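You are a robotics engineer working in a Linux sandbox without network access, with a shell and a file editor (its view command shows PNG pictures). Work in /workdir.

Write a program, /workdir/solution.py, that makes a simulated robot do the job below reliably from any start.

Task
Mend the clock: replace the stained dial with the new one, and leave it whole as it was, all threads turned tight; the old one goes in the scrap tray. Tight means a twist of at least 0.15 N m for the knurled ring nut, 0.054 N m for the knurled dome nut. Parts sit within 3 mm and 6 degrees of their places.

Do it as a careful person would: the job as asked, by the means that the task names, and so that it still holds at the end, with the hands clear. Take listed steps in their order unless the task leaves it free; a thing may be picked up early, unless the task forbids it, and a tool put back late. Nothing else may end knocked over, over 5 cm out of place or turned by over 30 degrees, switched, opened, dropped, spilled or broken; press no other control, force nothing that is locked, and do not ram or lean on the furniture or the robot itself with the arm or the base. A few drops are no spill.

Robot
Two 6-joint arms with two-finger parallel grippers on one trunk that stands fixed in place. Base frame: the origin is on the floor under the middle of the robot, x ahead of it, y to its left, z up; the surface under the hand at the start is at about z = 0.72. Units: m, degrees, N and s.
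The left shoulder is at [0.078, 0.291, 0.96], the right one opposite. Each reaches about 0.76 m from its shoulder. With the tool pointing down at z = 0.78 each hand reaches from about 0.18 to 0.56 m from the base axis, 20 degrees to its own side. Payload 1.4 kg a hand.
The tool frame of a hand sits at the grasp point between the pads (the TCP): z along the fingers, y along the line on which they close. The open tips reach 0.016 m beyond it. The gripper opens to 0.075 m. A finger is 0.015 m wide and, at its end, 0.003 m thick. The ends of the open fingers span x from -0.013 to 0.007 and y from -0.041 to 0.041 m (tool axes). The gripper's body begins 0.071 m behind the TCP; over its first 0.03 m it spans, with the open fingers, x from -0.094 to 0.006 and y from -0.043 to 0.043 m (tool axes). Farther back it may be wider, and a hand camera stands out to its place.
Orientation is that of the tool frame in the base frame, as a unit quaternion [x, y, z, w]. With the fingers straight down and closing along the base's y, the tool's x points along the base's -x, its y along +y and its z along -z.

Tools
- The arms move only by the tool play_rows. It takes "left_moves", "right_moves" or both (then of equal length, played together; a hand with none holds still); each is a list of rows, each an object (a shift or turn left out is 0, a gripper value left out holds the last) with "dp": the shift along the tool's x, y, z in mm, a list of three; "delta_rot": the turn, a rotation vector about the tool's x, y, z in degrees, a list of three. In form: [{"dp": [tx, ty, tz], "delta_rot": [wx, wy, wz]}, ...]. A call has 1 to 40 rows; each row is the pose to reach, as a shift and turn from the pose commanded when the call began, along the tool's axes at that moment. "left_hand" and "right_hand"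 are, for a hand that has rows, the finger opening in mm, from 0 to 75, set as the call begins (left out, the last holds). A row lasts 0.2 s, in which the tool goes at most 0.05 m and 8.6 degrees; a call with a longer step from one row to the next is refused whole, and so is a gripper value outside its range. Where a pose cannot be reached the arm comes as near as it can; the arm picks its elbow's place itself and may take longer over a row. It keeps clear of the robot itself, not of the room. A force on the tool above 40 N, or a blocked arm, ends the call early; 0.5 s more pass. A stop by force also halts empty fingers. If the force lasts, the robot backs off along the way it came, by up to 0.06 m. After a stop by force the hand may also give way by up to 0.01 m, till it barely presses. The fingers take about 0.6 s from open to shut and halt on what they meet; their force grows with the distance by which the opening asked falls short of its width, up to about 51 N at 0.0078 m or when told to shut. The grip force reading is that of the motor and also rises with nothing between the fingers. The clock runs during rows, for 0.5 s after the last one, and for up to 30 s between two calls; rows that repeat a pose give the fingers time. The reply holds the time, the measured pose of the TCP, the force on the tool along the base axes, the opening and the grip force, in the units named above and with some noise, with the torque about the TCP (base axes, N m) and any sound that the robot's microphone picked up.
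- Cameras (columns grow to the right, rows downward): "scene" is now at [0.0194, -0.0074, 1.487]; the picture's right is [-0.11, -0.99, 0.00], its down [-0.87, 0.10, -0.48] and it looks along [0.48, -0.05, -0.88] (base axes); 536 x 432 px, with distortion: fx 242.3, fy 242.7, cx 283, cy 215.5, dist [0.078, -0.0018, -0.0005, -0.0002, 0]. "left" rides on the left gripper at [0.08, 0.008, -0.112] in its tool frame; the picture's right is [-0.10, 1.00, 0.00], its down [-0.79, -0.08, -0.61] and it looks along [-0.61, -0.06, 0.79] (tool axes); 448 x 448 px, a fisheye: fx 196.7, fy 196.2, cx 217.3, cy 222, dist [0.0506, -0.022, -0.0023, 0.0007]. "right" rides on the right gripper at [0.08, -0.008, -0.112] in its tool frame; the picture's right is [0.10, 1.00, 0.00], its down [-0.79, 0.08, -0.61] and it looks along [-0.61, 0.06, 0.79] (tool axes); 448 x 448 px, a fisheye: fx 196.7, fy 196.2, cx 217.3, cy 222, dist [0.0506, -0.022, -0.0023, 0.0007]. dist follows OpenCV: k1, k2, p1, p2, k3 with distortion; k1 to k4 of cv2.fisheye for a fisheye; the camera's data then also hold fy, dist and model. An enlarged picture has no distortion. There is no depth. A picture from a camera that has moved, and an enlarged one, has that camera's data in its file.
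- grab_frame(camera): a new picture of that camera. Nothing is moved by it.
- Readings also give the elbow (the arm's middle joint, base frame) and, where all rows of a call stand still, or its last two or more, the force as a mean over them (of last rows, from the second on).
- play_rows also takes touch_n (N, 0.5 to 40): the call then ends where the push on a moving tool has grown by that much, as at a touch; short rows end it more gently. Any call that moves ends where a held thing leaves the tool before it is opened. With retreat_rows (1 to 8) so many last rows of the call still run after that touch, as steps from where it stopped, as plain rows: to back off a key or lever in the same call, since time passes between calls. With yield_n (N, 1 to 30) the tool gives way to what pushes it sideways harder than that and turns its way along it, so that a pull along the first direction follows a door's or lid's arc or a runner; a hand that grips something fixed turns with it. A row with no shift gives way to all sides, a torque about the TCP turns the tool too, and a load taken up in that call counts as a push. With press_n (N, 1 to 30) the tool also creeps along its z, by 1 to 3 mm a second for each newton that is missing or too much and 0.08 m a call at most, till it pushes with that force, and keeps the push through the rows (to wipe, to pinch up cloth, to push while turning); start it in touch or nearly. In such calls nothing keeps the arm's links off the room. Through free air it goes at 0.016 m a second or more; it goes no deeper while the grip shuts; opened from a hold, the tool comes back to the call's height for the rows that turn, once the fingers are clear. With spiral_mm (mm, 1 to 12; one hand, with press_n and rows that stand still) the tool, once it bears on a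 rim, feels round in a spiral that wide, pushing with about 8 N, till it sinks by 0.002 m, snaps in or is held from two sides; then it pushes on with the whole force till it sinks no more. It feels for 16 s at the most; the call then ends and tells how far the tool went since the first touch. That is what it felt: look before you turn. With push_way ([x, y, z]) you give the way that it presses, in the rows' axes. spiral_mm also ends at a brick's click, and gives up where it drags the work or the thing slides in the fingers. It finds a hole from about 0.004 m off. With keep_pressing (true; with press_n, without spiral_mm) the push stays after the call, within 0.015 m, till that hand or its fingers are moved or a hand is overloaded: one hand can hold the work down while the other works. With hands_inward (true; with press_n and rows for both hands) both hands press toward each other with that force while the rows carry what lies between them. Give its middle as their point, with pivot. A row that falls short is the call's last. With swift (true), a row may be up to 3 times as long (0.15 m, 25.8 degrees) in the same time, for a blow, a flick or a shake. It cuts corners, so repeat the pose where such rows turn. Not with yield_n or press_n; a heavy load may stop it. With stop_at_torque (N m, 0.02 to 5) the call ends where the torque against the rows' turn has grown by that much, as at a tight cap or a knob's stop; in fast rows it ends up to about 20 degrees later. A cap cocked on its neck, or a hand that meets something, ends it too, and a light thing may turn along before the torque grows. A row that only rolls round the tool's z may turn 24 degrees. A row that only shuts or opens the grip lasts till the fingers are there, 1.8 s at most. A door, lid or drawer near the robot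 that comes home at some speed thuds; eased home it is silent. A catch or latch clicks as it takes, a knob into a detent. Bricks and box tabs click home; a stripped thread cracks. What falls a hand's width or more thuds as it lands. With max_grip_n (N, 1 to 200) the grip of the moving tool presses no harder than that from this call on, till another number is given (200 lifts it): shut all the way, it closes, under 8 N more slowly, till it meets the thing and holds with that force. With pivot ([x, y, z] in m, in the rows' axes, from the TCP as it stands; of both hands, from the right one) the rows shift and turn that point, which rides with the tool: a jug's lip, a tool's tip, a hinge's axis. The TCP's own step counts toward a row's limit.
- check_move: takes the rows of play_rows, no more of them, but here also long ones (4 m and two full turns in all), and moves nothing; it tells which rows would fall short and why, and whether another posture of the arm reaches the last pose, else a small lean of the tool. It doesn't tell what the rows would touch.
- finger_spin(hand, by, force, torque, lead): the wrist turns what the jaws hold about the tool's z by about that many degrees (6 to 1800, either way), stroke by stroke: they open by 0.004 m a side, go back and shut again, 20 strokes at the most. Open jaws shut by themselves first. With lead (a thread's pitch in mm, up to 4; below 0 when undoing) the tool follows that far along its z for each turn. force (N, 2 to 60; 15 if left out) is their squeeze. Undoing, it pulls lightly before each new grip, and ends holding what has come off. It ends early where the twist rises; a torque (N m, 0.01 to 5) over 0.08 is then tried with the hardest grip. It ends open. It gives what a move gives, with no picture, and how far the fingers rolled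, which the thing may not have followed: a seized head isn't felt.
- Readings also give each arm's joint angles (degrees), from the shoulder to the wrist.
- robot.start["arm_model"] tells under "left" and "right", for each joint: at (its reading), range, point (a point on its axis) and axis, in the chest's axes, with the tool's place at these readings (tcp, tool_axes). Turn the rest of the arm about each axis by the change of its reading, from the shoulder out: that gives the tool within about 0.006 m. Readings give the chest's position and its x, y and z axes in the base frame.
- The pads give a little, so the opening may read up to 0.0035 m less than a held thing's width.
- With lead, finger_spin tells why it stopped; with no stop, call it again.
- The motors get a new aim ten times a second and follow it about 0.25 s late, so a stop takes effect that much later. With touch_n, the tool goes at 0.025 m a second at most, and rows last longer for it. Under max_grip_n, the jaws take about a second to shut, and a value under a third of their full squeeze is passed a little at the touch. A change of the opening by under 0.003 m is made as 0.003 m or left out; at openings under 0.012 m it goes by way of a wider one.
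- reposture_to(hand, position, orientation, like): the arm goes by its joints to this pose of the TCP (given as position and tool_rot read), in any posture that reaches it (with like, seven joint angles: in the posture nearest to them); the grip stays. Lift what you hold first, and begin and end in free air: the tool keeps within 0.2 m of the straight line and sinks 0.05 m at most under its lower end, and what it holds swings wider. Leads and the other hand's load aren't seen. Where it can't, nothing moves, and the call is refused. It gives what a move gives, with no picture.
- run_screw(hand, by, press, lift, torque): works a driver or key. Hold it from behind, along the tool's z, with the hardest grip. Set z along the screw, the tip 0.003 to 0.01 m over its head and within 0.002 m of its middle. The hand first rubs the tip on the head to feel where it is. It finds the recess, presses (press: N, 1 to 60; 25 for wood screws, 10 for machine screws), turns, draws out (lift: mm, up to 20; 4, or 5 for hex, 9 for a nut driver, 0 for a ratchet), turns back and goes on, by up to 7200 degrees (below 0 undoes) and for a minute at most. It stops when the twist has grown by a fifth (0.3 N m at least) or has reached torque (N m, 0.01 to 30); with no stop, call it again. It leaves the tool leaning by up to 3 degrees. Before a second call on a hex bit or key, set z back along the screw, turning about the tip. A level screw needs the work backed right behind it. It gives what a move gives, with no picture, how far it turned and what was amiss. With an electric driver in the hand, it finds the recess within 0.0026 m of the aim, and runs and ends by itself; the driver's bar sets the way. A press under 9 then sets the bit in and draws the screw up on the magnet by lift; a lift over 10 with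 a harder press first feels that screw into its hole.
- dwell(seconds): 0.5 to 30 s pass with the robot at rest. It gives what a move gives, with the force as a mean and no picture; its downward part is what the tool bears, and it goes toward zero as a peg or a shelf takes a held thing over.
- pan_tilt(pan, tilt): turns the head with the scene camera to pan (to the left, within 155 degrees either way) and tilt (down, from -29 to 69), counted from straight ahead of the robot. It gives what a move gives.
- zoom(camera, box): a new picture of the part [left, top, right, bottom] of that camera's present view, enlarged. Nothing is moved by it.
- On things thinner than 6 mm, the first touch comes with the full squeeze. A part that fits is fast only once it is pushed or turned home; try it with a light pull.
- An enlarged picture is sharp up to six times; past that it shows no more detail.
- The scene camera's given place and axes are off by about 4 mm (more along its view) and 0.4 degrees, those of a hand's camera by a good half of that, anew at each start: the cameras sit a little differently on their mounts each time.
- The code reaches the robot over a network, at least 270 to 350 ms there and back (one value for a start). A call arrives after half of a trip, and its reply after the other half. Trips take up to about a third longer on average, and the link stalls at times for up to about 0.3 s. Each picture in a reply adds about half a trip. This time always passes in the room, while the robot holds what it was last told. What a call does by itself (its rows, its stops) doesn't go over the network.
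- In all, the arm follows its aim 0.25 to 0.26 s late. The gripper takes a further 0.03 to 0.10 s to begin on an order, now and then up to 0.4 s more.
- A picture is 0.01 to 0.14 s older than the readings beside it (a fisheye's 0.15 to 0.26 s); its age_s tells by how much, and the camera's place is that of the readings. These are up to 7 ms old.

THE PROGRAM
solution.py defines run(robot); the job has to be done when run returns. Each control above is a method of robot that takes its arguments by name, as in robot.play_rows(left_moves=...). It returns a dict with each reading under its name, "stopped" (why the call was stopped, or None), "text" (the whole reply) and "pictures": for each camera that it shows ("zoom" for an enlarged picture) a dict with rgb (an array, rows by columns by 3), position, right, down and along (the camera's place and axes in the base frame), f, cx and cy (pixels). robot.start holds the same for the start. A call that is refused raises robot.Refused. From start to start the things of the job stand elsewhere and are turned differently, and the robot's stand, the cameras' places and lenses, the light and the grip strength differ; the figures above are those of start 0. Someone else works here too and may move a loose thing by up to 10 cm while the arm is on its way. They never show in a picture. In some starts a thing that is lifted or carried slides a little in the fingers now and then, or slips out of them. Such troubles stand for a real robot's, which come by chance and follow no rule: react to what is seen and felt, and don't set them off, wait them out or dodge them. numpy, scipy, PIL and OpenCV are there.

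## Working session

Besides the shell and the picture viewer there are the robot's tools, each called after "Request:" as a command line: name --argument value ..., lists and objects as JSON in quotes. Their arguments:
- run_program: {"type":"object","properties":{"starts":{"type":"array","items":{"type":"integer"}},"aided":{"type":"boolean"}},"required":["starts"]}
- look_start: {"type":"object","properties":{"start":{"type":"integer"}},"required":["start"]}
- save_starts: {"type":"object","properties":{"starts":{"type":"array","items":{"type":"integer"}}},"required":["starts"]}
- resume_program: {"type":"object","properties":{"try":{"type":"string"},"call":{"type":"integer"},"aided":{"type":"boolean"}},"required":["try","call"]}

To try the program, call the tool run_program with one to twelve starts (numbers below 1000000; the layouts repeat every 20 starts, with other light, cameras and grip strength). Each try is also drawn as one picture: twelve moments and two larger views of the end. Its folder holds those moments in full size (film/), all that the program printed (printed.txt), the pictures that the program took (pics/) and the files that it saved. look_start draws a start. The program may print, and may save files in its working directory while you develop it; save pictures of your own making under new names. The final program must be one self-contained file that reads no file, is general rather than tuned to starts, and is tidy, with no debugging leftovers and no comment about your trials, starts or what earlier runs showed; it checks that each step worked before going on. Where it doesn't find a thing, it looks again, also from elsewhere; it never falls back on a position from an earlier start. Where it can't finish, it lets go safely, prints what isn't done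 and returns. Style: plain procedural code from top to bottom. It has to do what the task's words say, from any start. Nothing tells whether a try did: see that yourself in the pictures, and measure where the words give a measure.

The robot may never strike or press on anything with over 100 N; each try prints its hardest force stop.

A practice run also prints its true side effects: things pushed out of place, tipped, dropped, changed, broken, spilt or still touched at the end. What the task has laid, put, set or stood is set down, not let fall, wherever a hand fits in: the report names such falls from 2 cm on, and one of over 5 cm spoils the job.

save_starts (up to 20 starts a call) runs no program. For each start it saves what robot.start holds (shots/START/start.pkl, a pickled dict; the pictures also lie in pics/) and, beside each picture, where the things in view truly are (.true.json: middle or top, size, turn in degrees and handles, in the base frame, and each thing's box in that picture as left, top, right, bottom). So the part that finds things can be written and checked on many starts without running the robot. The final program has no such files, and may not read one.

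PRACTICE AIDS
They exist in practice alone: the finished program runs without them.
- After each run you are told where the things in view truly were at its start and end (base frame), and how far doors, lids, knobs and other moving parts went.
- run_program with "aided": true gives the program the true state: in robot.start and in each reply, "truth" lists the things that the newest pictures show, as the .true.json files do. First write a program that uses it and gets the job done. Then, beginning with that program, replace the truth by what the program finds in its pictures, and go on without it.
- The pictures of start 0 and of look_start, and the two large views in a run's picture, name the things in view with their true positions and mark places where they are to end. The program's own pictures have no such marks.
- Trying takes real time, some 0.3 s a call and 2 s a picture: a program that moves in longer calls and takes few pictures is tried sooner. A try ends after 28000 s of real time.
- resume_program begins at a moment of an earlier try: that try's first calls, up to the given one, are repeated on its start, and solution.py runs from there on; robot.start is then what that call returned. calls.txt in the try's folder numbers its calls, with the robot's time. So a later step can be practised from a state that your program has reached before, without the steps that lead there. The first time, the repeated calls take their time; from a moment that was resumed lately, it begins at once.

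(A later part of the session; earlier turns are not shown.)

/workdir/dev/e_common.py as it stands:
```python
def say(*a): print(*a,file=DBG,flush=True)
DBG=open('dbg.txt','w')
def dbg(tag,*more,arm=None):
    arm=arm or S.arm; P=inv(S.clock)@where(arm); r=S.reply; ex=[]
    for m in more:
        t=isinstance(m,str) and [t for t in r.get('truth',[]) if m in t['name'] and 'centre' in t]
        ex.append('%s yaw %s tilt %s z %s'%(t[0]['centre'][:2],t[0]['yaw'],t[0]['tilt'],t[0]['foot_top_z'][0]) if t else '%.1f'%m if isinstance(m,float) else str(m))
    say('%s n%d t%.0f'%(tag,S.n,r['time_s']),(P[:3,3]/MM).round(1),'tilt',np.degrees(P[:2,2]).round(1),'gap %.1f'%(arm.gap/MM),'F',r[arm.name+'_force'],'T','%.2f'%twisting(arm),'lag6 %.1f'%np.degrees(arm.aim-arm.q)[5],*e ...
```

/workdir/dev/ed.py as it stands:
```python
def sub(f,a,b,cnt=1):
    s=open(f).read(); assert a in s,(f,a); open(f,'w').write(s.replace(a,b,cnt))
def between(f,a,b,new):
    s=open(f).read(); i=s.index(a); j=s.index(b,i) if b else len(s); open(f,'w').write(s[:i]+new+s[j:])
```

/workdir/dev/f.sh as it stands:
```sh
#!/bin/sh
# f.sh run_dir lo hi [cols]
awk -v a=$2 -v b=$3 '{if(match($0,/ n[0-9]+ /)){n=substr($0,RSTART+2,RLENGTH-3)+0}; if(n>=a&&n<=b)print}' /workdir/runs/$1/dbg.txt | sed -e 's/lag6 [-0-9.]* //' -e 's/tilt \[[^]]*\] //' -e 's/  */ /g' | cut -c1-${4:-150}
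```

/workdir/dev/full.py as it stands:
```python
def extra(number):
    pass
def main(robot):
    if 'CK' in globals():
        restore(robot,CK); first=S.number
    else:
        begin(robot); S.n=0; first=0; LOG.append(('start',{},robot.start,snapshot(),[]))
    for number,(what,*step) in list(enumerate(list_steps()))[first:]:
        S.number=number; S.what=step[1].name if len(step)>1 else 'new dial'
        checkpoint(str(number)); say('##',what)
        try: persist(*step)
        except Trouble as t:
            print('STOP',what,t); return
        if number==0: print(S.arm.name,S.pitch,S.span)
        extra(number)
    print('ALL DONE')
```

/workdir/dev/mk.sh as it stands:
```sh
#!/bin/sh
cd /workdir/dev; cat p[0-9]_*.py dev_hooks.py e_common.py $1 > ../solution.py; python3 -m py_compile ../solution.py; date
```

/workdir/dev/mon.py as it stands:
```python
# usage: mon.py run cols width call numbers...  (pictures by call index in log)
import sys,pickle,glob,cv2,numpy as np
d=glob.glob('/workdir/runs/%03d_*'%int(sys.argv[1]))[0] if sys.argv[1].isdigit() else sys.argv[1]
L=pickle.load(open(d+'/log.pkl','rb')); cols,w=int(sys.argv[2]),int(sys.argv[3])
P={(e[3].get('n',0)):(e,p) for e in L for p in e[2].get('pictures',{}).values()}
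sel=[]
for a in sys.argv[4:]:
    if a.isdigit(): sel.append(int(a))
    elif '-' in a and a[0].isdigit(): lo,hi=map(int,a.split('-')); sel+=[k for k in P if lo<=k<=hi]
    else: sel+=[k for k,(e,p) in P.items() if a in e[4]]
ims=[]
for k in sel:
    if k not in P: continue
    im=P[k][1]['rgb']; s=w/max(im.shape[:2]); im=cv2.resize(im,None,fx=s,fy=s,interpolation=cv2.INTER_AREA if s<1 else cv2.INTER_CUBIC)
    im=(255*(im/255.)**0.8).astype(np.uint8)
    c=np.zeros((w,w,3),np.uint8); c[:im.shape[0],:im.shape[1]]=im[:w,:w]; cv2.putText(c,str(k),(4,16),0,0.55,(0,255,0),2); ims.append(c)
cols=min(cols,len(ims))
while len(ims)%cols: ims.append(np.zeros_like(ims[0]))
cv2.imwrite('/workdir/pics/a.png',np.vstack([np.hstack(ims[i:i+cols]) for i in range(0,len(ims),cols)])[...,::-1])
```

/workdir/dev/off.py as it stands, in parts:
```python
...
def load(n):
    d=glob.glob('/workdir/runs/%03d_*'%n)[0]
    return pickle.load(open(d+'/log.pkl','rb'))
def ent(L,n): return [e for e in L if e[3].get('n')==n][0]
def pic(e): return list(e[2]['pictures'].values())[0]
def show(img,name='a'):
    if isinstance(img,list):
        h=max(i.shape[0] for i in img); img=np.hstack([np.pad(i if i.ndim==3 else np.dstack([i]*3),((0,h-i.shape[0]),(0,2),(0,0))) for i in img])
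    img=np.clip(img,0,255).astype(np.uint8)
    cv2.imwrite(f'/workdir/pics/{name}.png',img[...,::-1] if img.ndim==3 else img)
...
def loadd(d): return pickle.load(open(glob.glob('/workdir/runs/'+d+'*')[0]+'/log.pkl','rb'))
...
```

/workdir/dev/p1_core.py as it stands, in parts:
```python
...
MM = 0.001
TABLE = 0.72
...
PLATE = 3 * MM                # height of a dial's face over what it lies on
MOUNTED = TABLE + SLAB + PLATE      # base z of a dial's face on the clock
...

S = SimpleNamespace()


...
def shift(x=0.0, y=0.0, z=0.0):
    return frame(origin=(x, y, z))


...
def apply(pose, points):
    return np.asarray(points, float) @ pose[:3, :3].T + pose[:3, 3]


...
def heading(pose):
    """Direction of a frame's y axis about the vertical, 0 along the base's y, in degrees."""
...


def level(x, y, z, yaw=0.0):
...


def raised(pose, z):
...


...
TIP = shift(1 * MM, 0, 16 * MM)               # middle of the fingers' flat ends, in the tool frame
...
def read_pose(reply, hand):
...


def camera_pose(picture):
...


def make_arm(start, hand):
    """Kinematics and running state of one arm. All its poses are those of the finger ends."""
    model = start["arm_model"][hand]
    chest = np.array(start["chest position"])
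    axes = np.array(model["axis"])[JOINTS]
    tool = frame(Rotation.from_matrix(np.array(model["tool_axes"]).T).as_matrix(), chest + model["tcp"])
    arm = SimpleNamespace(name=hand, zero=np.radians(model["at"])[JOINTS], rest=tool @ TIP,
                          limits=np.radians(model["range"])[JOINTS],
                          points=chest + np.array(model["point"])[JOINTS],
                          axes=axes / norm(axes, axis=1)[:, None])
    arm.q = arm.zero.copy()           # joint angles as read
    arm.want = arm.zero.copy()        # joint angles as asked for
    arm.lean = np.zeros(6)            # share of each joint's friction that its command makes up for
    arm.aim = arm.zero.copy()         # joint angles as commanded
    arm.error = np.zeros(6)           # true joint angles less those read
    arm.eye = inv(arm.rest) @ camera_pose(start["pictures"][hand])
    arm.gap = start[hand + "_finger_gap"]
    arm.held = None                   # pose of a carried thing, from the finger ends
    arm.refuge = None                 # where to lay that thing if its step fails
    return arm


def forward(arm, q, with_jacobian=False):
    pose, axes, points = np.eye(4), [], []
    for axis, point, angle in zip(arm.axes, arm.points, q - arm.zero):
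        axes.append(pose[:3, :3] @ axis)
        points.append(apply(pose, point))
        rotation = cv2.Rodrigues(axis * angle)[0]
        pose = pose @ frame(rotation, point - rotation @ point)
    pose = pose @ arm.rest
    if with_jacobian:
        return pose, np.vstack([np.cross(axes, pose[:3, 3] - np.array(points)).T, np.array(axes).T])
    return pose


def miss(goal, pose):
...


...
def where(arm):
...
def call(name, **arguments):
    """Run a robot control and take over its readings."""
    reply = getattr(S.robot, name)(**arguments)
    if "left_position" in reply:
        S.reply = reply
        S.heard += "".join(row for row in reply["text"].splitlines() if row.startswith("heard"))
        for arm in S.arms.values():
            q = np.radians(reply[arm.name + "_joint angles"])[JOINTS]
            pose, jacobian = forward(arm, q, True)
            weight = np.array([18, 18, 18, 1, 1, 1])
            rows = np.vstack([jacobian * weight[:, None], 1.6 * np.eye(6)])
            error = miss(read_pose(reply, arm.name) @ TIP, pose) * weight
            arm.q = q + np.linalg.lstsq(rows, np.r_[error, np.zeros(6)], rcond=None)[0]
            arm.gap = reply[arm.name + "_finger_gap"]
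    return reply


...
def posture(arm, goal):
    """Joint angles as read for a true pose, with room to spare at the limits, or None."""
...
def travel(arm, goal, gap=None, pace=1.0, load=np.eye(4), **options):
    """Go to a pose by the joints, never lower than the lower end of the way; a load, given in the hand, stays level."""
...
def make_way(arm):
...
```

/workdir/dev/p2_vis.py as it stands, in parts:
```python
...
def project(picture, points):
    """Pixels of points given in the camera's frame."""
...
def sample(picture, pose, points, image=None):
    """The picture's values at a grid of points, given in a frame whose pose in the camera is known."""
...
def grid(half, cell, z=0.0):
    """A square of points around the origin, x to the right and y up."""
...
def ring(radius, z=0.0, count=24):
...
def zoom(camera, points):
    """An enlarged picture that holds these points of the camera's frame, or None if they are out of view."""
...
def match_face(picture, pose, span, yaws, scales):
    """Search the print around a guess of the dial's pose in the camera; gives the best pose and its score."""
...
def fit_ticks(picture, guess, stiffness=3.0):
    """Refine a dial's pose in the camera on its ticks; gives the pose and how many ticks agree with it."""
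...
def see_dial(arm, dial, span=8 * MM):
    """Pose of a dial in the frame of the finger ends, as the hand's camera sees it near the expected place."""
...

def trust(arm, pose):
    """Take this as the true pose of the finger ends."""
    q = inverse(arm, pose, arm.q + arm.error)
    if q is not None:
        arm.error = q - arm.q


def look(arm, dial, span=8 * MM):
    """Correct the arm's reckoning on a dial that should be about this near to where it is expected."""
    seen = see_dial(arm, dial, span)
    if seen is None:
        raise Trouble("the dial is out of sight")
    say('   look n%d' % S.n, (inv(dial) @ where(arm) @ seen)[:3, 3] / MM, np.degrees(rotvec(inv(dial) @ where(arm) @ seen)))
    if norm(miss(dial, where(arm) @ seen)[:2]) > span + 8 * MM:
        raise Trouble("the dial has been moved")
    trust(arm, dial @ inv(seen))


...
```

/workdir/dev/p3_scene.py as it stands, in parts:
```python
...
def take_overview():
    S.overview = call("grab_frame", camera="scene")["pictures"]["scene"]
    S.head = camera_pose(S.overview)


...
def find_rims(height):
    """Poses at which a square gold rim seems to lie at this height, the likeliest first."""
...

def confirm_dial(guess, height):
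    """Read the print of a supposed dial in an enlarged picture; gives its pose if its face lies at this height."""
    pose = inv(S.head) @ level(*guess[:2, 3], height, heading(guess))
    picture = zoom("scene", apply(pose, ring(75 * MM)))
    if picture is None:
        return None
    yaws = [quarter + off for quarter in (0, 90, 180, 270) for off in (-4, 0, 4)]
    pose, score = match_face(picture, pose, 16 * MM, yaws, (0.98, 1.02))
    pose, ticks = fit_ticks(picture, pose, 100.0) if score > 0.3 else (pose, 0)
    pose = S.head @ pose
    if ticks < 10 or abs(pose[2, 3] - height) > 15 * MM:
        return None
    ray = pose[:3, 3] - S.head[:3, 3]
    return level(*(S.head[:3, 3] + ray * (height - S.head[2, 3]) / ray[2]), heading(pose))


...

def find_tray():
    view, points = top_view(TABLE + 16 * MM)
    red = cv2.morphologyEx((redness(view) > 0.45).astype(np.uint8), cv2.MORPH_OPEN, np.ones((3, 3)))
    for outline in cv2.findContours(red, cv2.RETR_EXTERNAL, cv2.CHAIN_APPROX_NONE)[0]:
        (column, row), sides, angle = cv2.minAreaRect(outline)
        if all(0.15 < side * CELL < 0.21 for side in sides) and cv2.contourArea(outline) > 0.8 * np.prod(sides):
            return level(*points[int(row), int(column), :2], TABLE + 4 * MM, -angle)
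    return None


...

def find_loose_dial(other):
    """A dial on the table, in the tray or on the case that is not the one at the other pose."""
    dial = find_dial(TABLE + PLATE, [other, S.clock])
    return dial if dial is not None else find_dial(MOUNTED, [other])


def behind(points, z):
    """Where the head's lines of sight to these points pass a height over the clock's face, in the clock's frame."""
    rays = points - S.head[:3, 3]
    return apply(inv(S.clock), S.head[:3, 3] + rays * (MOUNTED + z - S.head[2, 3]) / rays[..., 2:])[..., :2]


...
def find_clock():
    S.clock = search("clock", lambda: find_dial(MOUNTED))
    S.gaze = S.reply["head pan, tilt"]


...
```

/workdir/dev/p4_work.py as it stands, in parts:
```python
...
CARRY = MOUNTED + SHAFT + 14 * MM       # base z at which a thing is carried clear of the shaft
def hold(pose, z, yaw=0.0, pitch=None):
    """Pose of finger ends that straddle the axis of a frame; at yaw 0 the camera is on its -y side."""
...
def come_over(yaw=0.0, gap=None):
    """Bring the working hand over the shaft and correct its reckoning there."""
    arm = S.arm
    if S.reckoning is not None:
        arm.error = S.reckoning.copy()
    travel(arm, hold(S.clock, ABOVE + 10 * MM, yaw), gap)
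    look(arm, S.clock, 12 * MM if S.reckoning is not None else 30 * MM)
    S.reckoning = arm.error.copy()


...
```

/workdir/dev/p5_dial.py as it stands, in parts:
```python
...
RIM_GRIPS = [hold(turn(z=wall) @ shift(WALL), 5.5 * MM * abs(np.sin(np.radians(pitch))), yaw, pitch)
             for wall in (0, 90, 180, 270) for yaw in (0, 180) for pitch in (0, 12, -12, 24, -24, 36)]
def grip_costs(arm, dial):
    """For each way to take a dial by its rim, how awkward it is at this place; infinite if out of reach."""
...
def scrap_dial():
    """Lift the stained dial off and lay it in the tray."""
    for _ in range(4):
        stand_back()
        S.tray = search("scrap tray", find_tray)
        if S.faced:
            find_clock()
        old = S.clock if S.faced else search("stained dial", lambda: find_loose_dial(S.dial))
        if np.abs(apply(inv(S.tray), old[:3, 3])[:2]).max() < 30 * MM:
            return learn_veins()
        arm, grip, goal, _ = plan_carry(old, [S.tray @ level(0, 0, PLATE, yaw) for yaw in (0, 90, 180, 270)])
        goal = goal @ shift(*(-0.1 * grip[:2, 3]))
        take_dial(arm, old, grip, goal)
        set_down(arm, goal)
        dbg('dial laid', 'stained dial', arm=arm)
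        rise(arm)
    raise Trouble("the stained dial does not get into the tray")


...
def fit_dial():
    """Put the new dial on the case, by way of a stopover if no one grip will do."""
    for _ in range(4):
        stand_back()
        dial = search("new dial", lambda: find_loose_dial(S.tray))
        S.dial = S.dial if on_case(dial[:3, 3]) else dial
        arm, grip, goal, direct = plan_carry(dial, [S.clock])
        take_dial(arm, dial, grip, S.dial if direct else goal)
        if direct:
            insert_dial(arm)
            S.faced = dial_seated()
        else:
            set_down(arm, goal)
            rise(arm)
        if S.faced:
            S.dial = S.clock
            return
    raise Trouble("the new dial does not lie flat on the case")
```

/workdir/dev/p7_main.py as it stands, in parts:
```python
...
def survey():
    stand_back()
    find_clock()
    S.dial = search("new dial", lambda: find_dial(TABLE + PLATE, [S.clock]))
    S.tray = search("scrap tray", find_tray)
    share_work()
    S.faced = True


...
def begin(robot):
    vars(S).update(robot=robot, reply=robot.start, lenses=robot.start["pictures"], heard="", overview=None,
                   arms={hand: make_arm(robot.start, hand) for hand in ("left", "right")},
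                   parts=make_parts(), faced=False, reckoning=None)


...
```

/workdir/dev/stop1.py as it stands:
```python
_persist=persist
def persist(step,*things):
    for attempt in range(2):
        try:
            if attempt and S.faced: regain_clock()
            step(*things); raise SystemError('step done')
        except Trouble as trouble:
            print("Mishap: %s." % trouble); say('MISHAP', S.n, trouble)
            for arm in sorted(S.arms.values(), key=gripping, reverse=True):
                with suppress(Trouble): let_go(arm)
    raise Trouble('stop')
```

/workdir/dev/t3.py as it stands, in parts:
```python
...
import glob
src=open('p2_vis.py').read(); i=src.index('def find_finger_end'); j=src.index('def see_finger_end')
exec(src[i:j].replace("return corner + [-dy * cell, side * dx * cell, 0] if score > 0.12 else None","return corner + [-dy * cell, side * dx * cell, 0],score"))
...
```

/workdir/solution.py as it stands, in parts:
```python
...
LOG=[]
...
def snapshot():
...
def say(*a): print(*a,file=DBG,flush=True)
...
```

```bash
cd /workdir/dev; cat > a1.py <<'EOF'
from off import *
L=loadd('033_start17')
for n in (513,516,519,545):
    e=ent(L,n); vars(S).update(e[3]); a=S.arms['left']
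    print(n,e[2]['left_position'],where(a)[:3,3].round(4)*1e3,np.degrees(a.error),S.clock[:3,3]*1e3,heading(S.clock))
    print([ (t['name'],t.get('centre'),t.get('size')) for t in e[2].get('truth',[]) if 'hand' in t['name'] or 'case' in t['name']])
ims=[]
for n in (514,546):
    e=ent(L,n); vars(S).update(e[3]); a=S.arms['left']; p=pic(e); im=p['rgb'].copy()
    P=inv(where(a)@a.eye)@S.clock
    sq=lambda x0,x1,y0,y1,z: np.array([(x0,y0,z),(x1,y0,z),(x1,y1,z),(x0,y1,z)])*MM
    for pts in (sq(-54.5,54.5,-54.5,54.5,8),ring(0.047,0,60)):
        cv2.polylines(im,[project(p,apply(P,pts)).astype(np.int32)],True,(0,255,0),1)
    ims.append(im)
show(ims)
EOF
python3 a1.py; cat ../shots/17/pics/*scene*.true.json | python3 -c "
import json,sys
d=json.load(sys.stdin)
for t in (d if isinstance(d,list) else d.get('things',d)): 
    print(str(t)[:260])
" | head -12
```

```text
513 [0.3783, 0.1551, 0.8273] [334.6 177.5 797.9] [ -1.57  -8.88  17.61 -10.22  -1.41   0.29] [462.25  74.09 753.  ] -89.58342384478256
[('hour hand', [0.482, 0.06, 0.765], [0.016, 0.039, 0.008]), ('onyx clock case', [0.464, 0.06, 0.752], [0.152, 0.152, 0.064])]
516 [0.3789, 0.1598, 0.7626] [331.7 183.  742.1] [ -1.57  -8.88  17.61 -10.22  -1.41   0.29] [462.25  74.09 753.  ] -89.58342384478256
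[('minute hand', [0.398, 0.155, 0.724], [0.013, 0.052, 0.008]), ('onyx clock case', [0.464, 0.06, 0.752], [0.152, 0.152, 0.064])]
519 [0.3776, 0.1651, 0.7361] [329.5 188.4 719.6] [ -1.57  -8.88  17.61 -10.22  -1.41   0.29] [462.25  74.09 753.  ] -89.58342384478256
[('minute hand', [0.398, 0.155, 0.724], [0.013, 0.052, 0.008]), ('onyx clock case', [0.464, 0.06, 0.752], [0.152, 0.152, 0.064])]
545 [0.4068, 0.1503, 0.8456] [373.2 170.1 798.5] [ -1.57  -6.19  17.86 -13.15  -1.41   0.29] [462.48  72.59 753.  ] -88.28292171648246
[('hour hand', [0.481, 0.058, 0.765], [0.016, 0.039, 0.008]), ('minute hand', [0.398, 0.156, 0.724], [0.013, 0.052, 0.008]), ('onyx clock case', [0.463, 0.058, 0.752], [0.152, 0.152, 0.064])]
{'name': 'new dial', 'centre': [0.553, 0.216, 0.727], 'size': [0.11, 0.11, 0.014], 'yaw': 87.0, 'tilt': 0, 'foot_top_z': [0.72, 0.734], 'box': [209, 202, 232, 226]}
{'name': 'knurled ring nut', 'centre': [0.47, 0.06, 0.757], 'size': [0.024, 0.024, 0.007], 'yaw': -90.0, 'tilt': 0, 'foot_top_z': [0.753, 0.76], 'box': [251, 223, 258, 229]}
{'name': 'stained dial', 'centre': [0.47, 0.06, 0.757], 'size': [0.11, 0.11, 0.014], 'yaw': -90.0, 'tilt': 0, 'foot_top_z': [0.75, 0.764], 'box': [239, 212, 270, 239]}
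{'name': 'scrap tray', 'top': [0.54, -0.2, 0.724], 'size': [0.162, 0.162], 'yaw': -90.0}
{'name': 'onyx clock case', 'centre': [0.464, 0.06, 0.752], 'size': [0.152, 0.152, 0.064], 'yaw': -90.0, 'tilt': 0, 'foot_top_z': [0.72, 0.784], 'box': [234, 211, 276, 250]}
{'name': 'scrap tray', 'centre': [0.54, -0.2, 0.734], 'size': [0.17, 0.17, 0.028], 'yaw': -90.0, 'tilt': 0, 'foot_top_z': [0.72, 0.748], 'box': [297, 192, 344, 230]}
{'name': 'round gem', 'centre': [0.47, -0.41, 0.726], 'size': [0.02, 0.02, 0.012], 'yaw': -90.0, 'tilt': 0, 'foot_top_z': [0.72, 0.733], 'box': [371, 220, 377, 226]}
```

View /workdir/pics/a.png

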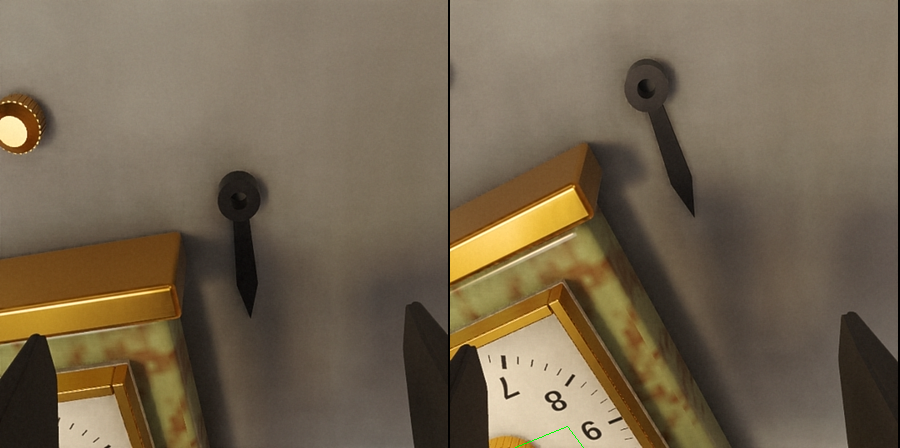

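```bash
cd /workdir/dev; cat > a2.py <<'EOF'
from off import *
import json
for d in sorted(glob.glob('/workdir/runs/029_*')+glob.glob('/workdir/runs/030_*')+glob.glob('/workdir/runs/032_*')):
    out=[]
    for k in (2,6,7):
        f=d+'/ck_%d.pkl'%k
        if not os.path.exists(f): continue
        st=pickle.load(open(f,'rb'))
        if k==2:
            a=st['arm']; vars(S).update(st)
            n=int(d.split('start')[1])%20
            t=[t for t in json.load(open(glob.glob('/workdir/shots/%d/pics/*scene*.true.json'%n)[0])) if t['name']=='stained dial']
            a.error=st['reckoning']; q=posture(a,hold(S.clock,0.06))
            out+=[a.name[0],st['pitch'],np.degrees(st['reckoning']).round(0),'elbow',None if q is None else np.degrees(q[2]).round(0),'head',((S.clock[:2,3]-t[0]['centre'][:2])*1e3).round(0) if t else '']
        if k==7:
            o=[x for x in st['arms'].values() if x.name!=a.name][0]; out+=[np.degrees(o.error).round(0)]
    print(d[14:],*out)
EOF
python3 a2.py; ls -la ../runs/*/log.pkl | awk '{print $5,$9}' | tail -30
```

```text
3027194 ../runs/008_start2/log.pkl
18449965 ../runs/009_start2/log.pkl
19156042 ../runs/010_start2/log.pkl
1914154 ../runs/010_start3/log.pkl
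19156914 ../runs/010_start5/log.pkl
36884355 ../runs/012_start2/log.pkl
2438632 ../runs/013_start2/log.pkl
2201826 ../runs/014_start2/log.pkl
1915284 ../runs/014_start3/log.pkl
2202525 ../runs/014_start5/log.pkl
4033200 ../runs/015_start0/log.pkl
4741303 ../runs/015_start1/log.pkl
4036210 ../runs/015_start14/log.pkl
4037128 ../runs/015_start3/log.pkl
35628758 ../runs/016_start0/log.pkl
5241604 ../runs/017_start2/log.pkl
38191601 ../runs/018_start0/log.pkl
18800918 ../runs/018_start14/log.pkl
18762622 ../runs/018_start5/log.pkl
6461822 ../runs/019_start5/log.pkl
4383163 ../runs/020_start2/log.pkl
6916726 ../runs/021_start2/log.pkl
8076970 ../runs/022_start2/log.pkl
932136 ../runs/023_start2/log.pkl
23044837 ../runs/024_start2/log.pkl
15813411 ../runs/025_start2/log.pkl
319817 ../runs/027_start16/log.pkl
5112879 ../runs/028_start16/log.pkl
29826738 ../runs/031_start7/log.pkl
14667557 ../runs/033_start17/log.pklTraceback (most recent call last):
  File "/workdir/dev/a2.py", line 12, in <module>
    t=[t for t in json.load(open(glob.glob('/workdir/shots/%d/pics/*scene*.true.json'%n)[0])) if t['name']=='stained dial']
                                                                                                 ~^^^^^^^^
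TypeError: string indices must be integers, not 'str'
```

```bash
cd /workdir/dev; python3 - <<'EOF'
import json,glob
print(list(json.load(open(glob.glob('/workdir/shots/17/pics/*scene*.true.json')[0])).keys()))
EOF
sed -i "s/%n)\[0\])) if/%n)[0]))['things'] if/" a2.py; python3 a2.py 2>&1 | cut -c1-170
```

```text
['time_s', 'things']
029_start1 r 0 [-0. -3.  5. -5.  1.  1.] elbow 57.0 head [ 0. -5.] [-0.  0.  1. -2. -1.  1.]
029_start4 r 0 [-1.  1. -2.  2.  1. -1.] elbow 105.0 head [-1.  2.] [ 1. -0.  1. -2.  3.  3.]
029_start6 r 0 [-2.  1. -2.  1. -0. -1.] elbow 97.0 head [ 7. -4.] [-1.  0. -0. -1. -1.  5.]
029_start7 r 0 [-1. -1.  1. -2.  1. -1.] elbow 58.0 head [ 6. -6.] [-0.  1. -2.  0. -0. -1.]
029_start8 r 0 [ 1.  2. -3.  3.  4. -0.] elbow 65.0 head [-5.  2.] [ 0. -2.  4. -2. -0. -3.]
029_start9 r 0 [-1.  1. -1.  1.  1.  2.] elbow 59.0 head [ 6. -2.] [-1.  1. -2.  2. -1. -1.]
030_start11
030_start12 r 0 [-1. -0.  1. -1.  1.  2.] elbow 60.0 head [ 2. -4.] [-0.  3. -4.  2. -0. -2.]
030_start13
030_start15 r 0 [-2.  1. -2.  2. -4.  1.] elbow 60.0 head [1. 7.] [-2.  1. -0.  4.  1. -6.]
030_start17 l 0 [-1. -5.  8. -5. -2.  1.] elbow 40.0 head [-7. 14.] [ 1.  1. -3.  2. -0. -0.]
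030_start18 r 4 [-1.  3. -6.  5.  1. -0.] elbow 46.0 head [ 3. -2.] [ 0.  0. -1. -0.  0.  1.]
032_start11 r 0 [-1. -0.  1.  2.  1. -0.] elbow 65.0 head [-7. -7.] [ 1. -3.  6. -5. -1. -1.]
032_start13 r 0 [-1.  4. -6.  6.  1.  2.] elbow 65.0 head [-0.  5.] [ 2. -2.  4. -5.  4. -3.]
032_start17 l 0 [-1. -5.  8. -5. -2.  1.] elbow 40.0 head [-7. 14.] [ 1.  1. -3.  2. -0. -0.]
032_start20 l 8 [ 0. -5.  9. -8.  1.  3.] elbow 32.0 head [1. 6.] [-0.  0.  0. -1. -2. -1.]
032_start22 r 0 [ 0.  2. -3.  3.  1.  1.] elbow 75.0 head [-0.  4.] [ 1. -3.  5. -5.  1. -2.]
032_start23 l 0 [-1.  3. -5.  5.  0.  1.] elbow 40.0 head [ 0. -2.] [-0.  1. -2.  3.  2. -4.]
032_start25 r 0 [ 0. -1.  1. -1.  0. -2.] elbow 102.0 head [2. 1.] [0. 0. 0. 0. 0. 0.]
032_start30 l 8 [ 1.  2. -3.  2.  1. -4.] elbow 42.0 head [-1. -3.] [-1. -1.  4. -2. -3. -2.]
032_start34 r 0 [-0.  0. -1.  0.  2. -3.] elbow 59.0 head [ 6. -7.]
032_start35 r 0 [-2.  0.  0.  1. -4.  1.] elbow 61.0 head [-4.  5.] [-2.  4. -4.  6.  0. -5.]
```

```bash
cd /workdir; echo 20; dev/f.sh 032_start20 305 335 150 | grep -v tile; echo 23; dev/f.sh 032_start23 530 560 170| grep -v tile; echo 25; dev/f.sh 032_start25 325 340 170; cd dev; (echo "CK='/workdir/runs/032_start34/ck_5.pkl'"; cat full.py stop1.py) > tmp.py; ./mk.sh tmp.py
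```

```text
20
lower n305 t672 [-53. -5.9 7.6] gap 3.2 F [1.4, 1.4, 4.4] T 0.14 4 9 [-0. -1.5 3.3] [0.482, 0.028] yaw -133.0 tilt 1 z 0.75
lower n306 t676 [-56.1 3.1 7.9] gap 3.0 F [-3.5, 2.2, 4.4] T 0.11 5 10 [-2.9 1.9 4.8] [0.484, 0.027] yaw -138.0 tilt 1 z 0.75
lower n307 t680 [-52.9 -3.9 6.9] gap 3.3 F [3.6, 3.6, 6.8] T 0.23 6 12 [-0.1 0.6 1.9] [0.484, 0.028] yaw -133.0 tilt 0 z 0.75
lowered n308 t682 [-55.5 -1.7 6.6] gap 3.0 F [-7.4, 3.3, 4.2] T 0.02 [-2.4 0.4 2.5] [0.484, 0.028] yaw -135.0 tilt 0 z 0.75
seated? n313 t691 [-0.4 1.7 60.5] gap 16.9 F [-1.7, 1.5, -0.3] T 0.06 [0.483, 0.027] yaw -135.0 tilt 0 z 0.75 [ 0.2 -1.4 2.9 -0. -0.1 0.2]
== checkpoint 7 call 313
## put the ring nut back
grip ring nut 0.00 left 8 0 True
grip ring nut 0.00 left 8 0 True
 see ring nut n315 0.58 [-1.7 1.2] -0.0 like 0
 see ring nut n318 0.01 [0.19 0.65] 0.0 like 0
MISHAP 318 the ring nut is not where it was
grip ring nut 0.01 left 8 -15 True
grip ring nut 0.00 left 8 0 True
 see ring nut n334 0.53 [ -8.98 -14.9 ] -0.0 like 0
23
land n531 t1107 [ -29.4 -120.2 -35.9] gap 32.9 F [0.4, 1.2, 4.5] T 0.01 7
 see dome nut n533 0.64 [-0.41 0.5 ] 0.0 like 0
landed n533 t1109 [ -30.6 -119.9 -33. ] gap 32.9 F [-0.4, 0.6, 3.9] T 0.04 [0.334, 0.104] yaw -128.0 tilt 0 z 0.72 -0.0 -0.9
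fetched n535 t1114 [ -29.3 -119.4 -12.3] gap 12.7 F [0.9, 0.4, -1.4] T 0.03 [0.335, 0.105] yaw -128.0 tilt 0 z 0.737
 look n538 [ 4.81 10.21 1.85] [-0.03 -0.27 0.23]
 see dome nut n539 0.55 [ 0.17 -0.32] 0.0 like 0
 look n541 [ 0.5 -0.38 -0.98] [0.02 0.05 0.01]
 look n543 [ 1.06 -0.3 0.13] [ 0.06 -0.01 -0.11]
lower n544 t1127 [ 2.3 2.2 30.7] gap 12.7 F [3.3, -1.1, 4.2] T 0.04 0 4 [ 2.8 -2.1 1.5] [0.471, 0.056] yaw -60.0 tilt 1 z 0.784
lower n545 t1128 [ 2.9 2.2 30.2] gap 12.7 F [2.7, -0.8, 6.4] T 0.01 0 4 [ 2.9 -2.7 1.1] [0.471, 0.056] yaw -60.0 tilt 1 z 0.784
lower n546 t1131 [ 0.6 2.8 30.6] gap 12.7 F [2.4, -1.0, 3.4] T 0.05 1 6 [ 3. -0.3 1.4] [0.47, 0.056] yaw -61.0 tilt 1 z 0.784
lower n547 t1133 [ 3. 2.2 30.1] gap 12.7 F [-3.6, 2.7, 4.5] T 0.01 2 7 [ 3. -2.8 0.9] [0.472, 0.055] yaw -61.0 tilt 1 z 0.784
lower n548 t1136 [ 3.7 -0. 30.7] gap 12.7 F [1.2, -0.7, 4.3] T 0.02 3 9 [ 0.9 -3.9 1.5] [0.469, 0.056] yaw -61.0 tilt 2 z 0.784
lower n549 t1139 [-1. 4.9 29.9] gap 12.7 F [-3.5, 1.5, 3.7] T 0.04 4 9 [4.7 1.7 0.7] [0.473, 0.056] yaw -62.0 tilt 1 z 0.784
lowered n550 t1141 [ 2.7 6. 31.4] gap 12.7 F [3.7, -2.0, 1.0] T 0.02 [ 6.6 -1.7 2.2] [0.475, 0.056] yaw -61.0 tilt 1 z 0.784
MISHAP 550 the hole does not find the shaft
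land n555 t1151 [ -42.5 -133.5 -34.9] gap 12.7 F [-0.6, 0.1, 4.4] T 0.02 7
down n556 t1153 [ -43.3 -133.4 -34. ] gap 12.7 F [0.9, -0.7, 1.4] T 0.03 lag6 0.0
25
 see hour hand n327 0.62 [-0.03 0.29] -0.0 like 0
land n329 t775 [184.4 -63.7 -34.6] gap 32.8 F [-2.8, 1.9, 15.4] T 0.08 7
 see hour hand n331 0.44 [-0.23 0.28] 0.0 like 0
landed n331 t777 [183. -57.7 -33. ] gap 33.1 F [-1.0, 1.1, 0.7] T 0.02 [0.251, -0.257] yaw 1.0 tilt 0 z 0.72 -0.6 7.7
 see hour hand n333 0.58 [0.22 1.34] -0.0 like 0
landed n333 t781 [185.5 -69.1 -33. ] gap 32.8 F [-2.5, 0.1, 9.6] T 0.04 [0.251, -0.257] yaw 1.0 tilt 0 z 0.72 -4.2 -3.9
 see hour hand n335 0.60 [-0.24 -0.15] -0.0 like 0
landed n335 t784 [182. -64. -33.] gap 33.1 F [-0.3, 1.6, 11.4] T 0.01 [0.251, -0.257] yaw 1.0 tilt 0 z 0.72 -0.7 1.4
 [336 play_rows] ['stops so far: 1, the hardest at 40 N', 'stopped in row 1 (right hand): the force on the tool passed its limit at 40 N (the readings are from after the 
MISHAP 336 stopped in row 1 (right hand): the force on the tool passed its limit at 40 N (the readings are from after the stop); the commanded pose is now the measured on
 [337 play_rows] ['stops so far: 1, the hardest at 40 N']
 [338 play_rows] ['stops so far: 1, the hardest at 40 N']
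 [339 play_rows] ['stops so far: 1, the hardest at 40 N']
 [340 play_rows] ['stops so far: 1, the hardest at 40 N']
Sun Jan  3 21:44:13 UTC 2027
```

Request:
resume_program --try "032_start34" --call 254 --aided true

```text
start 34: the program ran to its end; ended at 558 s after 21 calls; force stops 0; side effects: none; picture: runs/034_start34/film.png
truly, at the start (base frame, m): new dial middle [0.615, 0.016, 0.727], turned -5.0 degrees; knurled ring nut middle [0.47, -0.14, 0.757], turned -90.0 degrees; stained dial middle [0.47, -0.14, 0.757], turned -90.0 degrees; scrap tray top [0.54, -0.4, 0.724], turned -90.0 degrees; onyx clock case middle [0.464, -0.14, 0.752], turned -90.0 degrees; scrap tray middle [0.54, -0.4, 0.734], turned -90.0 degrees; round gem middle [0.47, -0.61, 0.726], turned -90.0 degrees; rose attar vial middle [0.46, 0.345, 0.75], turned -78.0 degrees; drop gem middle [0.398, -0.679, 0.726], turned 60.0 degrees; small round gem middle [0.47, -0.68, 0.726], turned -90.0 degrees
truly, at the end (base frame, m): new dial middle [0.615, 0.016, 0.727], turned -5.0 degrees; hour hand middle [0.343, -0.112, 0.724], turned -90.0 degrees; minute hand middle [0.343, -0.245, 0.724], turned -136.0 degrees; stained dial middle [0.469, -0.14, 0.757], turned -90.0 degrees; scrap tray top [0.54, -0.4, 0.724], turned -90.0 degrees; onyx clock case middle [0.463, -0.14, 0.752], turned -90.0 degrees; khus attar vial middle [0.41, 0.425, 0.75], turned -55.0 degrees; leaflet middle [0.812, -0.172, 0.853], turned -96.0 degrees; rose attar vial middle [0.46, 0.345, 0.75], turned -78.0 degrees; jasmine attar vial middle [0.54, 0.425, 0.75], turned -110.0 degrees; attar gift stand middle [0.49, 0.605, 0.732], turned -90.0 degrees; scrap tray middle [0.54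, -0.4, 0.734], turned -90.0 degrees
Mishap: the dial is out of sight.
Mishap: the dial is out of sight.
STOP scrap the stained dial stop
```

```bash
cd /workdir; python3 dev/mon.py runs/034_start34 4 400 see_dial
```

```text
(no output)
```

View /workdir/pics/a.png

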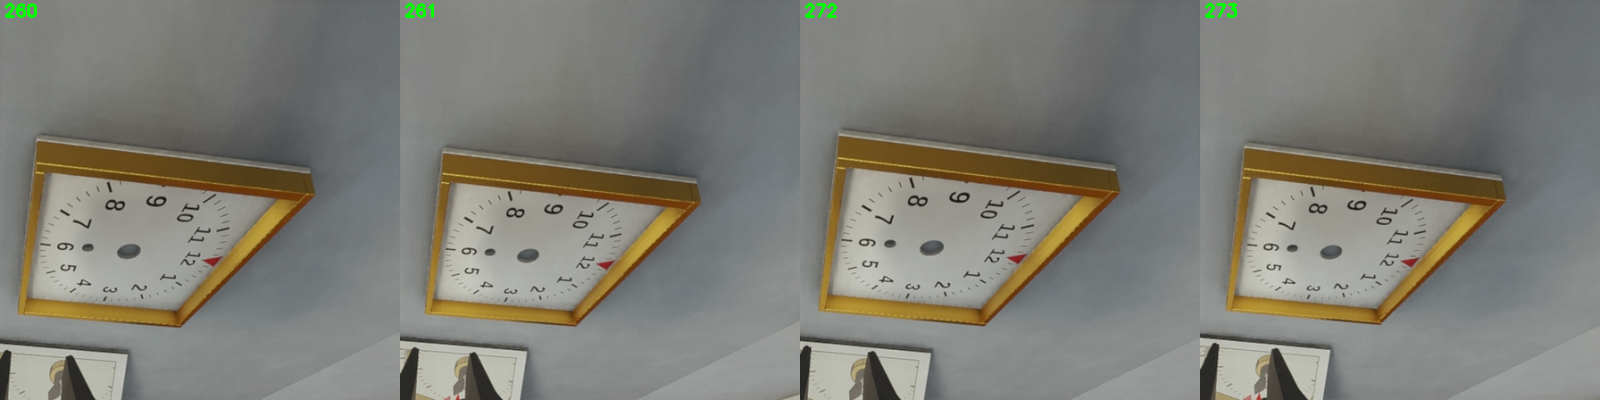

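```bash
cd /workdir/dev; cat > a1.py <<'EOF'
from off import *
L=loadd('034_start34')
ims=[]
for e in L:
    if 'confirm_dial' in e[4]:
        vars(S).update(e[3]); p=pic(e); ims.append(p['rgb'])
        S.overview=[pic(x) for x in L if x[0]=='grab_frame' and x[3]['n']<e[3]['n']][-1]
        for guess in find_rims(MOUNTED+8*MM)[:3]:
            pose = inv(S.head) @ level(*guess[:2, 3], MOUNTED, heading(guess))
            yaws = [quarter + off for quarter in (0, 90, 180, 270) for off in (-4, 0, 4)]
            pose, score = match_face(p, pose, 16 * MM, yaws, (0.98, 1.02))
            p0=S.head@pose
            pose, ticks = fit_ticks(p, pose, 100.0) if score > 0.3 else (pose, 0)
            print(e[3]['n'],guess[:2,3],round(score,2),ticks,p0[:3,3]*1e3,(S.head@pose)[:3,3]*1e3, np.degrees((S.head@pose)[:2,2]))
show(ims+[S.overview['rgb']])
EOF
python3 a1.py
```

```text
257 [ 0.47 -0.14] 0.91 56 [ 466.1  -144.11  767.42] [ 465.38 -144.17  768.06] [-0.44  0.04]
257 [0.6  0.02] 0.26 0 [613.07  12.61 737.99] [613.07  12.61 737.99] [-0. -0.]
257 [ 0.77 -0.31] 0.08 0 [ 739.63 -299.51  767.42] [ 739.63 -299.51  767.42] [ 0. -0.]
258 [ 0.47 -0.14] 0.26 0 [ 466.1  -144.11  767.42] [ 466.1  -144.11  767.42] [ 0. -0.]
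258 [0.6  0.02] 0.84 52 [612.56  12.66 737.99] [611.7   12.32 738.87] [-0.43  0.12]
258 [ 0.77 -0.31] 0.06 0 [ 763.65 -298.04  767.42] [ 763.65 -298.04  767.42] [-0. -0.]
266 [ 0.47 -0.14] 0.91 56 [ 466.1  -144.11  767.42] [ 465.41 -144.18  768.01] [-0.43  0.04]
266 [0.6  0.02] 0.26 0 [613.07  12.61 737.99] [613.07  12.61 737.99] [-0. -0.]
266 [ 0.77 -0.31] 0.08 0 [ 786.3  -309.19  737.99] [ 786.3  -309.19  737.99] [ 0. -0.]
267 [ 0.47 -0.14] 0.26 0 [ 466.1  -144.11  767.42] [ 466.1  -144.11  767.42] [ 0. -0.]
267 [0.6  0.02] 0.85 52 [612.56  12.66 737.99] [611.72  12.32 738.84] [-0.44  0.12]
267 [ 0.77 -0.31] 0.04 0 [ 767.57 -317.64  767.42] [ 767.57 -317.64  767.42] [-0. -0.]
269 [ 0.47 -0.14] 0.91 57 [ 466.1  -144.11  767.42] [ 465.4  -144.18  768.05] [-0.41  0.05]
269 [0.6  0.02] 0.26 0 [613.07  12.61 737.99] [613.07  12.61 737.99] [-0. -0.]
269 [ 0.77 -0.31] 0.05 0 [ 800.08 -328.58  737.99] [ 800.08 -328.58  737.99] [ 0. -0.]
270 [ 0.47 -0.14] 0.27 0 [ 466.1  -144.11  767.42] [ 466.1  -144.11  767.42] [ 0. -0.]
270 [0.6  0.02] 0.85 51 [612.56  12.66 737.99] [611.71  12.32 738.84] [-0.45  0.11]
270 [ 0.77 -0.31] 0.04 0 [ 786.3  -302.56  737.99] [ 786.3  -302.56  737.99] [ 0. -0.]
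```

View /workdir/pics/a.png

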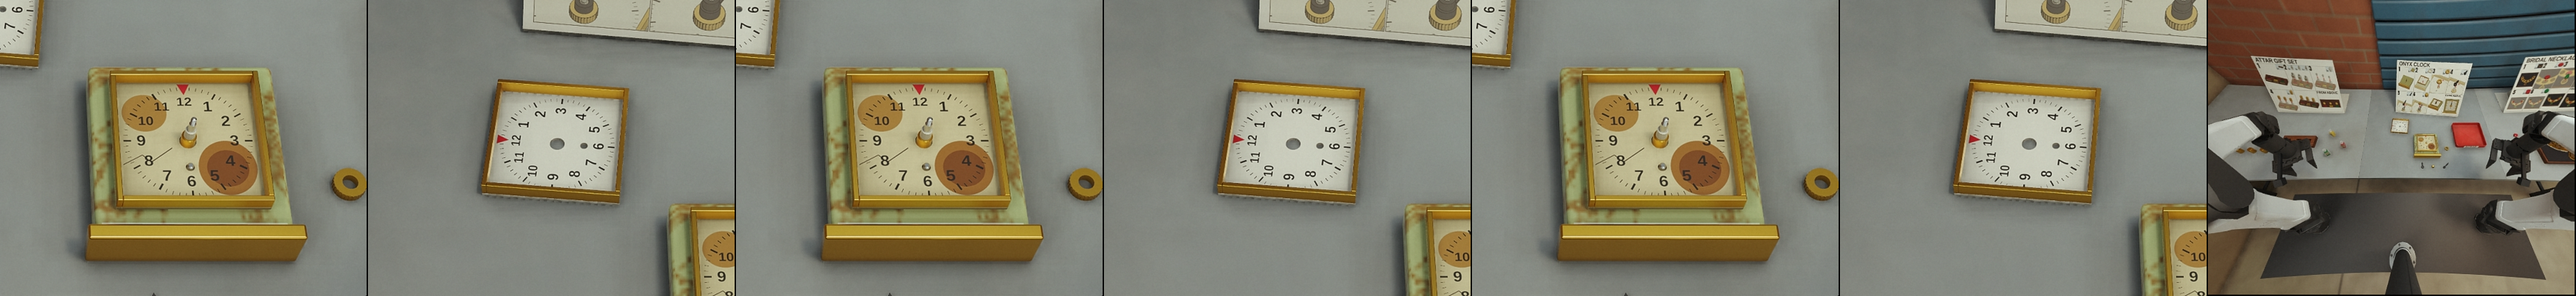

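```bash
cd /workdir/dev; mkdir -p old/v032; cp p[0-9]_*.py old/v032/; cat ed.py; cat > edit.py <<'EOF'
from ed import *
# --- reckoning
sub('p1_core.py','''    arm.error = np.zeros(6)           # true joint angles less those read
''','''    arm.error = np.zeros(6)           # true joint angles less those read
    arm.offset = np.zeros(3)          # places as the head sees them less those that the joints give
''')
sub('p1_core.py','pose, axes, points = np.eye(4), [], []','pose, axes, points = shift(*arm.offset), [], []')
sub('p1_core.py','error = miss(read_pose(reply, arm.name) @ TIP, pose) * weight','error = miss(shift(*arm.offset) @ read_pose(reply, arm.name) @ TIP, pose) * weight')
sub('p1_core.py','''
S = SimpleNamespace()''','''DOUBT = np.r_[np.radians([1, 1, 1, 2, 2, 2]), 8 * MM, 8 * MM, 4 * MM]      # usual size of an arm's errors and offset

S = SimpleNamespace()''')
between('p2_vis.py','def trust(','def look(','''def trust(arm, pose):
    """Take this as the true pose of the finger ends, by the smallest errors and offset that explain it."""
    for _ in range(6):
        now, jacobian = forward(arm, arm.q + arm.error, True)
        rows = np.c_[jacobian, np.eye(6, 3)]
        causes = DOUBT * (np.linalg.pinv(rows * DOUBT) @ (miss(pose, now) + rows @ np.r_[arm.error, arm.offset]))
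        arm.error, arm.offset = causes[:6], causes[6:]


''')
sub('p4_work.py','        arm.error = S.reckoning.copy()\n','        arm.error, arm.offset = S.reckoning\n')
sub('p4_work.py','    S.reckoning = arm.error.copy()\n','    S.reckoning = arm.error, arm.offset\n')
sub('p5_dial.py','    arm.error = S.reckoning.copy()\n','    arm.error, arm.offset = S.reckoning\n')
# --- dials by their looks
sub('p3_scene.py','    S.head = camera_pose(S.overview)\n','    S.head = camera_pose(S.overview) @ shift(z=S.nearer)\n')
between('p3_scene.py','def confirm_dial(','def find_tray(','''def greenness(rgb):
    return np.log(rgb + 12.0) @ (-1, 2, -1)


def redness(rgb):
    return (rgb[..., 0] - np.maximum(rgb[..., 1], rgb[..., 2])) / (rgb[..., 0] + 20)


def describe_dial(picture, pose):
    """Whether the green onyx shows around a dial, and whether its face has brown stains."""
    points = grid(66 * MM, MM)
    rgb, radius = sample(picture, pose, points), norm(points, axis=2)
    table = np.median(greenness(sample(S.overview, pose, ring(0.14, count=90)[None])))
    border = np.percentile(greenness(rgb[np.abs(points).max(axis=2) > 63.5 * MM]), 30) - table
    face = rgb[(radius > 22 * MM) & (radius < 42 * MM)] + 12.0
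    brown = np.log(face[:, 0] / face[:, 2])
    stains = np.mean(brown > np.median(brown) + 0.25)
    say('   dial n%d border %.2f stains %.2f' % (S.n, border, stains), (S.head @ pose)[:3, 3] * 1000)
    return "mounted" if border > 0.15 else "loose", "stained" if stains > 0.12 else "new"


def find_dial(kind):
    """The mounted, the stained or the new dial; the mounted one also shows how far off the head's camera sits."""
    for guess in find_rims(TABLE + 26 * MM):
        pose = inv(S.head) @ guess @ shift(z=-8 * MM)
        picture = zoom("scene", apply(pose, ring(85 * MM)))
        if picture is None:
            continue
        yaws = [quarter + off for quarter in (0, 90, 180, 270) for off in (-4, 0, 4)]
        pose, score = match_face(picture, pose, 16 * MM, yaws, (0.97, 1, 1.03))
        pose, ticks = fit_ticks(picture, pose, 100.0) if score > 0.3 else (pose, 0)
        kinds = describe_dial(picture, pose) if ticks >= 10 else ()
        if kind in kinds:
            z = MOUNTED if "mounted" in kinds else TABLE + PLATE
            if kind == "mounted":
                S.nearer += (z - (S.head @ pose)[2, 3]) / S.head[2, 2]
                take_overview()
            ray = S.head[:3, :3] @ pose[:3, 3]
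            return level(*(S.head[:3, 3] + ray * (z - S.head[2, 3]) / ray[2]), heading(S.head @ pose))
    return None


''')
between('p3_scene.py','def find_loose_dial(','def behind(','')
sub('p3_scene.py','lambda: find_dial(MOUNTED))','lambda: find_dial("mounted"))')
sub('p5_dial.py','find_loose_dial(S.dial)','find_dial("stained")')
sub('p5_dial.py','find_loose_dial(S.tray)','find_dial("new")')
sub('p7_main.py','find_dial(TABLE + PLATE, [S.clock])','find_dial("new")')
sub('p7_main.py','faced=False, reckoning=None)','faced=False, reckoning=None, nearer=0.0)')
EOF
python3 edit.py; cat > e19.py <<'EOF'
def main(robot):
    begin(robot); S.n=0; S.what='new dial'
    survey()
    T={t['name']:t for t in robot.start['truth'] if 'centre' in t}
    for e in LOG:
        for t in e[2].get('truth',[]):
            if 'centre' in t: T.setdefault(t['name'],t)
    data=[]
    rng=np.random.default_rng(1)
    for arm in [S.arm]+[a for a in S.arms.values() if a is not S.arm]:
        make_way(arm)
        goals=[]
        for name,dial in (('clock',S.clock),('dial',S.dial)):
            c=[]
            if arm is S.arm and name=='clock':
                c=[hold(S.clock,0.06,y) for y in (0,S.span[0],S.span[1])]+[hold(S.clock@shift(x,y),0.07,yaw) for x,y,yaw in ((0,-0.08,0),(0.07,-0.05,45),(-0.07,-0.05,-45))]
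            else:
                cost=grip_costs(arm,dial); ok=np.flatnonzero(cost<1.5)
                c=[raised(dial,CARRY+0.01)@RIM_GRIPS[i] for i in rng.permutation(ok)[:3]]
            goals+=[(name,dial,g) for g in c]
        for name,dial,g in goals:
            try:
                travel(arm,g,gap=30*MM); seen=see_dial(arm,dial,30*MM)
                data.append((arm.name,name,arm.q.copy(),seen))
                if seen is None: say('unseen',S.n)
            except Trouble as t: say(t)
    pickle.dump((snapshot(),T,data),open('data.pkl','wb'))
    print(len(data),'nearer %.1f'%(S.nearer/MM),(S.clock[:2,3]-T['stained dial']['centre'][:2])/MM,(S.dial[:2,3]-T['new dial']['centre'][:2])/MM)
EOF
./mk.sh e19.py; python3 lint.py ../solution.py
```

```text
def sub(f,a,b,cnt=1):
    s=open(f).read(); assert a in s,(f,a); open(f,'w').write(s.replace(a,b,cnt))
def between(f,a,b,new):
    s=open(f).read(); i=s.index(a); j=s.index(b,i) if b else len(s); open(f,'w').write(s[:i]+new+s[j:])
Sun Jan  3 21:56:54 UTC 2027
undefined set()
unused {'checkpoint', 'truth', 'run', 'snap', 'restore', 'st'}
```

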